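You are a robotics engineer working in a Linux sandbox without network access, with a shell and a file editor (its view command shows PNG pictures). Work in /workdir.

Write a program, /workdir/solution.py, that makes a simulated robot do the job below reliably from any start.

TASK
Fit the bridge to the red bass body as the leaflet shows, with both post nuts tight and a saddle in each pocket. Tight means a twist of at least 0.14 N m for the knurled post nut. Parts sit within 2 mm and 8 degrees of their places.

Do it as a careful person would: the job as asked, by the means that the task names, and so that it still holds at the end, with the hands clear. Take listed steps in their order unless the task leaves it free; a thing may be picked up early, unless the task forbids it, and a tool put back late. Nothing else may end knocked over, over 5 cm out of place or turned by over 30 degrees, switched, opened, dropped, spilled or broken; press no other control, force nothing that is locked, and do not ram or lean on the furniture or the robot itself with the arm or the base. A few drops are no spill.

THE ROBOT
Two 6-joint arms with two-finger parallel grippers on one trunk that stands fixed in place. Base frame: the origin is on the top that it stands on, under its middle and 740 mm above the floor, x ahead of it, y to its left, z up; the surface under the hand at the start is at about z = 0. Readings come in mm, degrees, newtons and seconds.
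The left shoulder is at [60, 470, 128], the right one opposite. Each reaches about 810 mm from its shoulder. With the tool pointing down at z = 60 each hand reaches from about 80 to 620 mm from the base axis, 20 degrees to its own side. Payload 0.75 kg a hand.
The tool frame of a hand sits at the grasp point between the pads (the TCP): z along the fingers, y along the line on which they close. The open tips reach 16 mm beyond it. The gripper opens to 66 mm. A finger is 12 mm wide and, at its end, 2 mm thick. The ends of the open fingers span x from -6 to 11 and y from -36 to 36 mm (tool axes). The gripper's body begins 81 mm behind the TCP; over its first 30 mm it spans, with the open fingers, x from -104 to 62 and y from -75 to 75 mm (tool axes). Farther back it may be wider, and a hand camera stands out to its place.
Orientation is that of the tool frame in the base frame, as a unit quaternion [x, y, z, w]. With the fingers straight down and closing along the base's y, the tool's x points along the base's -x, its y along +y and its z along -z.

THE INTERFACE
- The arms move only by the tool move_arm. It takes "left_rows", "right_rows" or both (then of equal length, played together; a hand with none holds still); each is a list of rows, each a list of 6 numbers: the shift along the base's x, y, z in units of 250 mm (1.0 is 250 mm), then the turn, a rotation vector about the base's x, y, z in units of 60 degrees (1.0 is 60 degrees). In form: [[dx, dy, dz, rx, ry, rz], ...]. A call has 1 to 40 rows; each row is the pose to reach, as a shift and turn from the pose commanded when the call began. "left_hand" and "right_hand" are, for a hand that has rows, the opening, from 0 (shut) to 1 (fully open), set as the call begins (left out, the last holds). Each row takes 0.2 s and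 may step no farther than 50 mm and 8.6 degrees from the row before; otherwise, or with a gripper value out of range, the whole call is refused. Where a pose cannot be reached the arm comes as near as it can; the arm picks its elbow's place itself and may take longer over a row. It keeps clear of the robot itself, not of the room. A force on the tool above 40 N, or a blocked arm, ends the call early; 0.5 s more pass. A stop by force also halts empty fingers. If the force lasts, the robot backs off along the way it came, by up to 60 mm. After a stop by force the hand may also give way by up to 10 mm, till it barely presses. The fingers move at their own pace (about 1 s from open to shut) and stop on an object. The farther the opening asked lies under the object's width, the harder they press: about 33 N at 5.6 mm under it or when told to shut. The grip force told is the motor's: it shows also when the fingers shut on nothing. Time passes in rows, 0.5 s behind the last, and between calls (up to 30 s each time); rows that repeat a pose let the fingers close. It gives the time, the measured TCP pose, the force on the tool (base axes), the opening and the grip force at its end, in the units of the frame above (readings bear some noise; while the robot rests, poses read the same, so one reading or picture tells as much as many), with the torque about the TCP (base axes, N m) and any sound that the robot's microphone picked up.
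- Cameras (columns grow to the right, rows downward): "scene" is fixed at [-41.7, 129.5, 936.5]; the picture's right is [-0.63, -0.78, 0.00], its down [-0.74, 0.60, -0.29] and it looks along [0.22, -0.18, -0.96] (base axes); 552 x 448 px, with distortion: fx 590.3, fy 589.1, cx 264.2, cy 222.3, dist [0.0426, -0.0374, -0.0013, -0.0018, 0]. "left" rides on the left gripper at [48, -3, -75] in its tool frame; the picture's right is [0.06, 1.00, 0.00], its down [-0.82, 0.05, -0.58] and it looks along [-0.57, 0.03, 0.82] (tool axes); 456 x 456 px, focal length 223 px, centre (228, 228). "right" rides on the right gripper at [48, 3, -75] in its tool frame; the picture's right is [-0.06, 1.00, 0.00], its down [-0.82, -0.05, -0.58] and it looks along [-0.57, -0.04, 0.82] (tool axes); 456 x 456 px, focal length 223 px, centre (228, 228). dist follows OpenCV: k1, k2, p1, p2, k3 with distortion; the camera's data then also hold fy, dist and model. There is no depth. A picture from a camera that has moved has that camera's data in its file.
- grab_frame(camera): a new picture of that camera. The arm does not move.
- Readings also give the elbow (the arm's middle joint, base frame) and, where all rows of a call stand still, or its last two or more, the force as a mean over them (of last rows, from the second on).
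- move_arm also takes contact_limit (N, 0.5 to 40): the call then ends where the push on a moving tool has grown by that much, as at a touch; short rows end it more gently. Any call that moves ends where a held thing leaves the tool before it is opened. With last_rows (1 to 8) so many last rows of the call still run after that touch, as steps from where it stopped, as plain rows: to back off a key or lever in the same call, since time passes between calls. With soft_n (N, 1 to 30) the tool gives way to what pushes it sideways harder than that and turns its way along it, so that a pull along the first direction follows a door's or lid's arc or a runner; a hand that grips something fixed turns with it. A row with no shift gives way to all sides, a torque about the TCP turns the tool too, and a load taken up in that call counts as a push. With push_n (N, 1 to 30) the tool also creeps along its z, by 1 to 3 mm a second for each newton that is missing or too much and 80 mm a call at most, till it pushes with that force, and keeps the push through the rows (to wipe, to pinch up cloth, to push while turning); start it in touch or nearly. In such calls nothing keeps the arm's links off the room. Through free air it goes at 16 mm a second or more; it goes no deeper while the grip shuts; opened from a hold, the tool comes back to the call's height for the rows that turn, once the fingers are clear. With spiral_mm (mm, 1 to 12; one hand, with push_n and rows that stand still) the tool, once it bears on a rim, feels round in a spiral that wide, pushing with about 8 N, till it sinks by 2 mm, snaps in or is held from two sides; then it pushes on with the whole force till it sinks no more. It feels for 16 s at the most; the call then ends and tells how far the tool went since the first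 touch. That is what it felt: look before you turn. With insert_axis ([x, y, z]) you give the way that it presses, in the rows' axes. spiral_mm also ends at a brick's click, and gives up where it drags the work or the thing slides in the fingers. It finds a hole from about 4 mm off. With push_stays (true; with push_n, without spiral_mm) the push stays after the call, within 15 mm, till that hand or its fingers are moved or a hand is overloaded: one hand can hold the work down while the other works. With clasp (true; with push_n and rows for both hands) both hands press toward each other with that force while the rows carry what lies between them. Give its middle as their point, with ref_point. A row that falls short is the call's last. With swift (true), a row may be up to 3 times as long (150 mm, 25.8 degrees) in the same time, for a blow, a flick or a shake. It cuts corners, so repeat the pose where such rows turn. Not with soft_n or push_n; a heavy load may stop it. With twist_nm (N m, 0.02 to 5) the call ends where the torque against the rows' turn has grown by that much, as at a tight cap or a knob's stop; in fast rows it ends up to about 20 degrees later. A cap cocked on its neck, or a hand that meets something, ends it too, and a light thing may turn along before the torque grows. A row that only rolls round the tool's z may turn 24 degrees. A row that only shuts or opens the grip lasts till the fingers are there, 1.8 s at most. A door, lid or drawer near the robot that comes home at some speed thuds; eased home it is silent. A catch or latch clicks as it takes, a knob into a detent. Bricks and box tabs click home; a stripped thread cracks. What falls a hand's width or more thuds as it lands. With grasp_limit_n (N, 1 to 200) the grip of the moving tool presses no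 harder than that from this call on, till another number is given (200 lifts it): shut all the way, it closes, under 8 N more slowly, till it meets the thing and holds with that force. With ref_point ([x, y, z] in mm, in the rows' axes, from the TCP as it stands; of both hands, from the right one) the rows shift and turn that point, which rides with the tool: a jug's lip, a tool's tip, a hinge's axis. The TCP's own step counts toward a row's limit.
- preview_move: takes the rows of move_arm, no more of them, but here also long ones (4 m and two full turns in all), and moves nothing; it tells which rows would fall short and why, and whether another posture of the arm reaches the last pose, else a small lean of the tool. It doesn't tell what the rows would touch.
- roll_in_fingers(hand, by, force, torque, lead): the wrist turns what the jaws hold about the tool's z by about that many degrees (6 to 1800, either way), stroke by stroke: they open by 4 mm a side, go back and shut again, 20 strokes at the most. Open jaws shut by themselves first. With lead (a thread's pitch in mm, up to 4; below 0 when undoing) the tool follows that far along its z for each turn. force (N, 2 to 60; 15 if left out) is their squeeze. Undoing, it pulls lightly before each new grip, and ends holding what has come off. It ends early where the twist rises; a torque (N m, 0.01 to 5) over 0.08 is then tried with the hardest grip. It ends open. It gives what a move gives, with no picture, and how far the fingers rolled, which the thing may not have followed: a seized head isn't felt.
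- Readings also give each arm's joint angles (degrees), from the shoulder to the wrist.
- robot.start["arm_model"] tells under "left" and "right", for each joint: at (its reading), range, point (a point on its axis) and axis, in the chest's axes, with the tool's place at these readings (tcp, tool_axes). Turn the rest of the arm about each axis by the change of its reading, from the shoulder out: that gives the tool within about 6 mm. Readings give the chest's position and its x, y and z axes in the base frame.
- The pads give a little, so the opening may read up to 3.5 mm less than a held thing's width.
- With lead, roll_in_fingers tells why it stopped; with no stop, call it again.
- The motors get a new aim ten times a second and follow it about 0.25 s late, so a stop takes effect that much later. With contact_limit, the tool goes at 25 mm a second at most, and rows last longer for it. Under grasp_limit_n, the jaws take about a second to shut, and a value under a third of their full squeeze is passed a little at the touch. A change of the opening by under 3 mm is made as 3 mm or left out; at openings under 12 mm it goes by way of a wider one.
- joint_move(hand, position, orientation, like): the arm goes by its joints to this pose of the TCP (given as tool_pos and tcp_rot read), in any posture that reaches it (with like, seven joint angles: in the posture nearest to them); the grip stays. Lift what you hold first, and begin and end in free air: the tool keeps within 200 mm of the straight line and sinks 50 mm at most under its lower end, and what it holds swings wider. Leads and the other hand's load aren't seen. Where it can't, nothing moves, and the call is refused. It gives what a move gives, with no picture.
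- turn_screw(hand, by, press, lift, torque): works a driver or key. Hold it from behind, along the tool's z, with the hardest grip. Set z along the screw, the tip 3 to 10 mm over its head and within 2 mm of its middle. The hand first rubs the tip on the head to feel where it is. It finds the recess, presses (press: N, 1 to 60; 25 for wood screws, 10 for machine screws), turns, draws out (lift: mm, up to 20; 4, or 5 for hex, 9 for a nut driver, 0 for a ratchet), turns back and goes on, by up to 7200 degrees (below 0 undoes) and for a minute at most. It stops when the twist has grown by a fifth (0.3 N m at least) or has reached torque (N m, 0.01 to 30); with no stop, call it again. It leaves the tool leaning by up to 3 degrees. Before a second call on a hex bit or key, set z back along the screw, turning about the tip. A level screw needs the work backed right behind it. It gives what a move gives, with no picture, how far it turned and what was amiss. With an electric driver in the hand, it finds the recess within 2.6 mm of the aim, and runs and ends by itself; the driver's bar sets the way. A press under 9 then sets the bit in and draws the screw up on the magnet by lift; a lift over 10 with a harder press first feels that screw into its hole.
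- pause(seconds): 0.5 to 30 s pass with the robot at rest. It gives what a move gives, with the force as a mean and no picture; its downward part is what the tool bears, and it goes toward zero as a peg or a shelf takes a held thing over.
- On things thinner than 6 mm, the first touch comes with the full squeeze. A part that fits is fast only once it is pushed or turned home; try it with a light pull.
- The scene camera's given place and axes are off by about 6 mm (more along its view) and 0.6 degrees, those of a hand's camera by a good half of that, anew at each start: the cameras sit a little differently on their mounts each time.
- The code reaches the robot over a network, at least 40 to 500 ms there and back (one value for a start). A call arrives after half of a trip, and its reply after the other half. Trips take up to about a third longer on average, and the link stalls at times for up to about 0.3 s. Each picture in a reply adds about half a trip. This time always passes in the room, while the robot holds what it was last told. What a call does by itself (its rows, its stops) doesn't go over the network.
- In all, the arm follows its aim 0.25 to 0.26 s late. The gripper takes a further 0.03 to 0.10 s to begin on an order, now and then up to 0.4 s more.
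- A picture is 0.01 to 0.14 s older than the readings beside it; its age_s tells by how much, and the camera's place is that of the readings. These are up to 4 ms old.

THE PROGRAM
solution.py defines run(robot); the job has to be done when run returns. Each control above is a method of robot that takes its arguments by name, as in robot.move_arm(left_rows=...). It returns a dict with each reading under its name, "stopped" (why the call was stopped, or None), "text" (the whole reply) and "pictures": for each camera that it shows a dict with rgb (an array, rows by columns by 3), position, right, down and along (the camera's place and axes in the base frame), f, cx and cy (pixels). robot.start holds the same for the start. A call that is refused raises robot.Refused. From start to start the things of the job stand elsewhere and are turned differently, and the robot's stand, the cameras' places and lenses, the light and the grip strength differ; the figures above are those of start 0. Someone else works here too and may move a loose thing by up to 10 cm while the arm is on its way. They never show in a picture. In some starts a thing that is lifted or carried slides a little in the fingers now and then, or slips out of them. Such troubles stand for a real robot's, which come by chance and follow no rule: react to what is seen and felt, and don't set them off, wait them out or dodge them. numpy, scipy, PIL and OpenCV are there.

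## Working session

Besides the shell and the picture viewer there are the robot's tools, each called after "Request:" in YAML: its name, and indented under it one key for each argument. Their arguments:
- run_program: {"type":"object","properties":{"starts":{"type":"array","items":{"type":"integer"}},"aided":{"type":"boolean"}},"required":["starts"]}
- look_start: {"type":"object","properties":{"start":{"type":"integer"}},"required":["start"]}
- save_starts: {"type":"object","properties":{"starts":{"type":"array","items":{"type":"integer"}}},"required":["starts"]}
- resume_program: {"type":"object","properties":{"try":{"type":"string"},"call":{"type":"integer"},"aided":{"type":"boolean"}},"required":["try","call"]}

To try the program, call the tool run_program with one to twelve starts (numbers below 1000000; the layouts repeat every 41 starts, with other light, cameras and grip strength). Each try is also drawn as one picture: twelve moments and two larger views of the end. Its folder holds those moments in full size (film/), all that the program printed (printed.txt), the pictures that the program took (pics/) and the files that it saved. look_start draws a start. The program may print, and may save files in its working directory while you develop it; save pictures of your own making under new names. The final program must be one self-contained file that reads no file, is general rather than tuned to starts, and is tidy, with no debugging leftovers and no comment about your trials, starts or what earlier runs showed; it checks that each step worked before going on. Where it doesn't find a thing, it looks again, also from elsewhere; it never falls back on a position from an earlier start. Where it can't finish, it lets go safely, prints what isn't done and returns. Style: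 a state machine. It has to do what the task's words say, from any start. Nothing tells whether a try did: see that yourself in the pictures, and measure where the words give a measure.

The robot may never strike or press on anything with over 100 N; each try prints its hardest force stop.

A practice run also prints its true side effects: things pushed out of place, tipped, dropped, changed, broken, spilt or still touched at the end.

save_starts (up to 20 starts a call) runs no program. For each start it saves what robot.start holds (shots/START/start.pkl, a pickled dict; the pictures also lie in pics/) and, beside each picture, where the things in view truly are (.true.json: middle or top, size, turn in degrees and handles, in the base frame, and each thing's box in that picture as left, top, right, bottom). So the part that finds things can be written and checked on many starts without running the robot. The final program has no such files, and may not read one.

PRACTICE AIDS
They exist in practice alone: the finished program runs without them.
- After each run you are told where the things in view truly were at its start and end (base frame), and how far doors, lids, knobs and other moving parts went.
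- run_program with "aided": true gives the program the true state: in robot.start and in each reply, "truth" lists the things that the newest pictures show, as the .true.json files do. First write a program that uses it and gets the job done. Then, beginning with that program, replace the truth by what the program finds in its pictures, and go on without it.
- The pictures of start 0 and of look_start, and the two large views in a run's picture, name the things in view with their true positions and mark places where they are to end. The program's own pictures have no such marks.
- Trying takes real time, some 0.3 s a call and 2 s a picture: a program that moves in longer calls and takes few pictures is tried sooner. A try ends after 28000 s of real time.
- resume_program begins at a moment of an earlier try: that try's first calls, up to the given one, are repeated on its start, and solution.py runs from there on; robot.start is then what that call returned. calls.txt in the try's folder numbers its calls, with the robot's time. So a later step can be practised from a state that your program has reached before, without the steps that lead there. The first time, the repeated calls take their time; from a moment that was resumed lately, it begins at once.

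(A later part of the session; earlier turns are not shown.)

```bash
cd /workdir && ls -dt runs/* | head -14; d=$(ls -dt runs/* | head -1); ls $d | head -20; for f in $(find runs -path '*062*' -name printed.txt | sort); do echo "== $f"; grep -iE "twist|tight|not done|isn't|N m" $f | cut -c1-260 | head -12; done
```

```text
runs/062_start21952
runs/062_start23403
runs/062_start21660
runs/062_start21079
runs/062_start23693
runs/062_start22532
runs/062_start23113
runs/062_start22242
runs/062_start20789
runs/062_start21370
runs/062_start20500
runs/062_start22823
runs/061_start131
runs/061_start126
calls.txt
film
film.png
pics
printed.txt
solution.py
== runs/062_start20500/printed.txt
Tight: a nut took 0.25 N m as a rule and 0.26 at most (rounds: 2).
Tight: a nut took 0.25 N m as a rule and 0.26 at most (rounds: 2).
== runs/062_start20789/printed.txt
Tight: a nut took 0.26 N m as a rule and 0.28 at most (rounds: 3).
Tight: a nut took 0.30 N m as a rule and 0.30 at most (rounds: 1).
== runs/062_start21079/printed.txt
Tight: a nut took 0.17 N m as a rule and 0.23 at most (rounds: 8).
Tight: a nut took 0.26 N m as a rule and 0.27 at most (rounds: 2).
== runs/062_start21370/printed.txt
Tight: a nut took 0.24 N m as a rule and 0.24 at most (rounds: 3).
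Tight: a nut took 0.21 N m as a rule and 0.26 at most (rounds: 4).
== runs/062_start21660/printed.txt
Tight: a nut took 0.19 N m as a rule and 0.22 at most (rounds: 6).
Tight: a nut took 0.18 N m as a rule and 0.24 at most (rounds: 8).
== runs/062_start21952/printed.txt
Tight: a nut took 0.13 N m as a rule and 0.16 at most (rounds: 12).
Tight: a nut took 0.20 N m as a rule and 0.24 at most (rounds: 5).
== runs/062_start22242/printed.txt
Tight: a nut took 0.26 N m as a rule and 0.26 at most (rounds: 2).
Tight: a nut took 0.27 N m as a rule and 0.30 at most (rounds: 2).
== runs/062_start22532/printed.txt
Tight: a nut took 0.25 N m as a rule and 0.25 at most (rounds: 2).
Tight: a nut took 0.23 N m as a rule and 0.25 at most (rounds: 5).
== runs/062_start22823/printed.txt
Tight: a nut took 0.26 N m as a rule and 0.28 at most (rounds: 2).
Tight: a nut took 0.23 N m as a rule and 0.25 at most (rounds: 3).
== runs/062_start23113/printed.txt
Tight: a nut took 0.23 N m as a rule and 0.30 at most (rounds: 4).
Tight: a nut took 0.25 N m as a rule and 0.26 at most (rounds: 2).
== runs/062_start23403/printed.txt
Tight: a nut took 0.18 N m as a rule and 0.20 at most (rounds: 8).
Tight: a nut took 0.17 N m as a rule and 0.20 at most (rounds: 9).
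== runs/062_start23693/printed.txt
Tight: a nut took 0.22 N m as a rule and 0.23 at most (rounds: 3).
Tight: a nut took 0.18 N m as a rule and 0.24 at most (rounds: 7).
```

```bash
cd /workdir && grep -nE "TIGHT|twist|def tighten|def .*nut" solution.py | cut -c1-200 | head -60
```

```text
3:Lengths are in mm and angles in degrees.  A pose is a 4 x 4 matrix; a twist is a shift followed
53:def moved(T, twist):
54:    return pose(T[:3, 3] + twist[:3], rotation(twist[3:]) @ T[:3, :3])
62:    """The twist that takes pose B to pose A."""
259:def nut_edges(eye):
335:    """How far points move along their normals in the picture for a twist of the pose X."""
466:        twist = between(X, guess)
467:        score = near.sum() - 0.1 * twist @ prior @ twist
558:        twists = np.array([between(fit.pose, X) for fit in fits])
560:        X = moved(X, np.linalg.solve(weights.sum(axis=0), np.einsum('nij,nj->i', weights, twists)))
561:    strays = 0.08 * np.maximum(0, norm(twists[:, :3]) - 1.5) + 0.06 * (not flat)
582:    holds the joints' offsets, the shoulder's shift and a twist of the camera about the fingertips.
619:    def twists(axes, pivots, point):
620:        """The twist at a point for one degree about each axis, as columns."""
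629:            J = self.twists(axes, pivots, reached[:3, 3])
766:        """The twist from the tool to T, in the tool's axes."""
790:        """Rolls the wrist on by a small step.  Returns the twist that it then exerts, its own friction included."""
817:PLANAR = [0, 1, 5]                          # the parts of a twist that leave a thing flat on the table
862:        slopes = np.c_[arm.twists(axes, pivots, seen[:3, 3]), np.eye(6)[:, :3],
864:                       arm.twists(tool[:3, :3].T, (tool @ FINGERTIPS)[:3, 3], seen[:3, 3]), -np.eye(6)[:, PLANAR]]
991:        self.started, self.filled, self.strokes, self.twists = False, False, 0, []
1351:TIGHT = 0.14                                # N m
1720:    def start_nut(self):
1755:    def get_round_nut(self, angle, along, height):
1777:    def shut_on_nut(self):
1784:        """Runs the nut down, a stroke of the wrist at a time, till the twist rises."""
1791:        stopped = self.fitter.roll(STROKE, 10, twist_nm=0.1)
1795:    def tighten(self):
1796:        """Takes the nut low and with the pads' middle, and turns it on in small steps, measuring the twist.
1798:        The fingers slip in the end, yet each round works the nut on a little.  The motors tell the twist only
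1801:        arm, slot, twists = self.fitter, self.slot, []
1802:        self.get_round_nut(-110 + 47 * ((len(slot.twists) + 1) % 4), 2.2, 2.2)
1805:        while len(twists) < 24 and sum(twist > TIGHT / 2 for twist in twists) < 14:
1806:            twists.append(arm.nudge() - friction)
1808:        slot.twists.append(np.convolve(twists, np.ones(3) / 3, 'valid').max())
1809:        rounds, usual, most = len(slot.twists), np.median(slot.twists), max(slot.twists)
1810:        if rounds < 3 and slot.twists[-1] < 0.6 * TIGHT:
1811:            slot.twists = []
1813:        if usual + ROUND_GAIN * (rounds - 1) < TIGHT + 0.08 + 0.06 / rounds:
1815:        verdict = 'Tight' if most >= TIGHT else 'Not sure'
```

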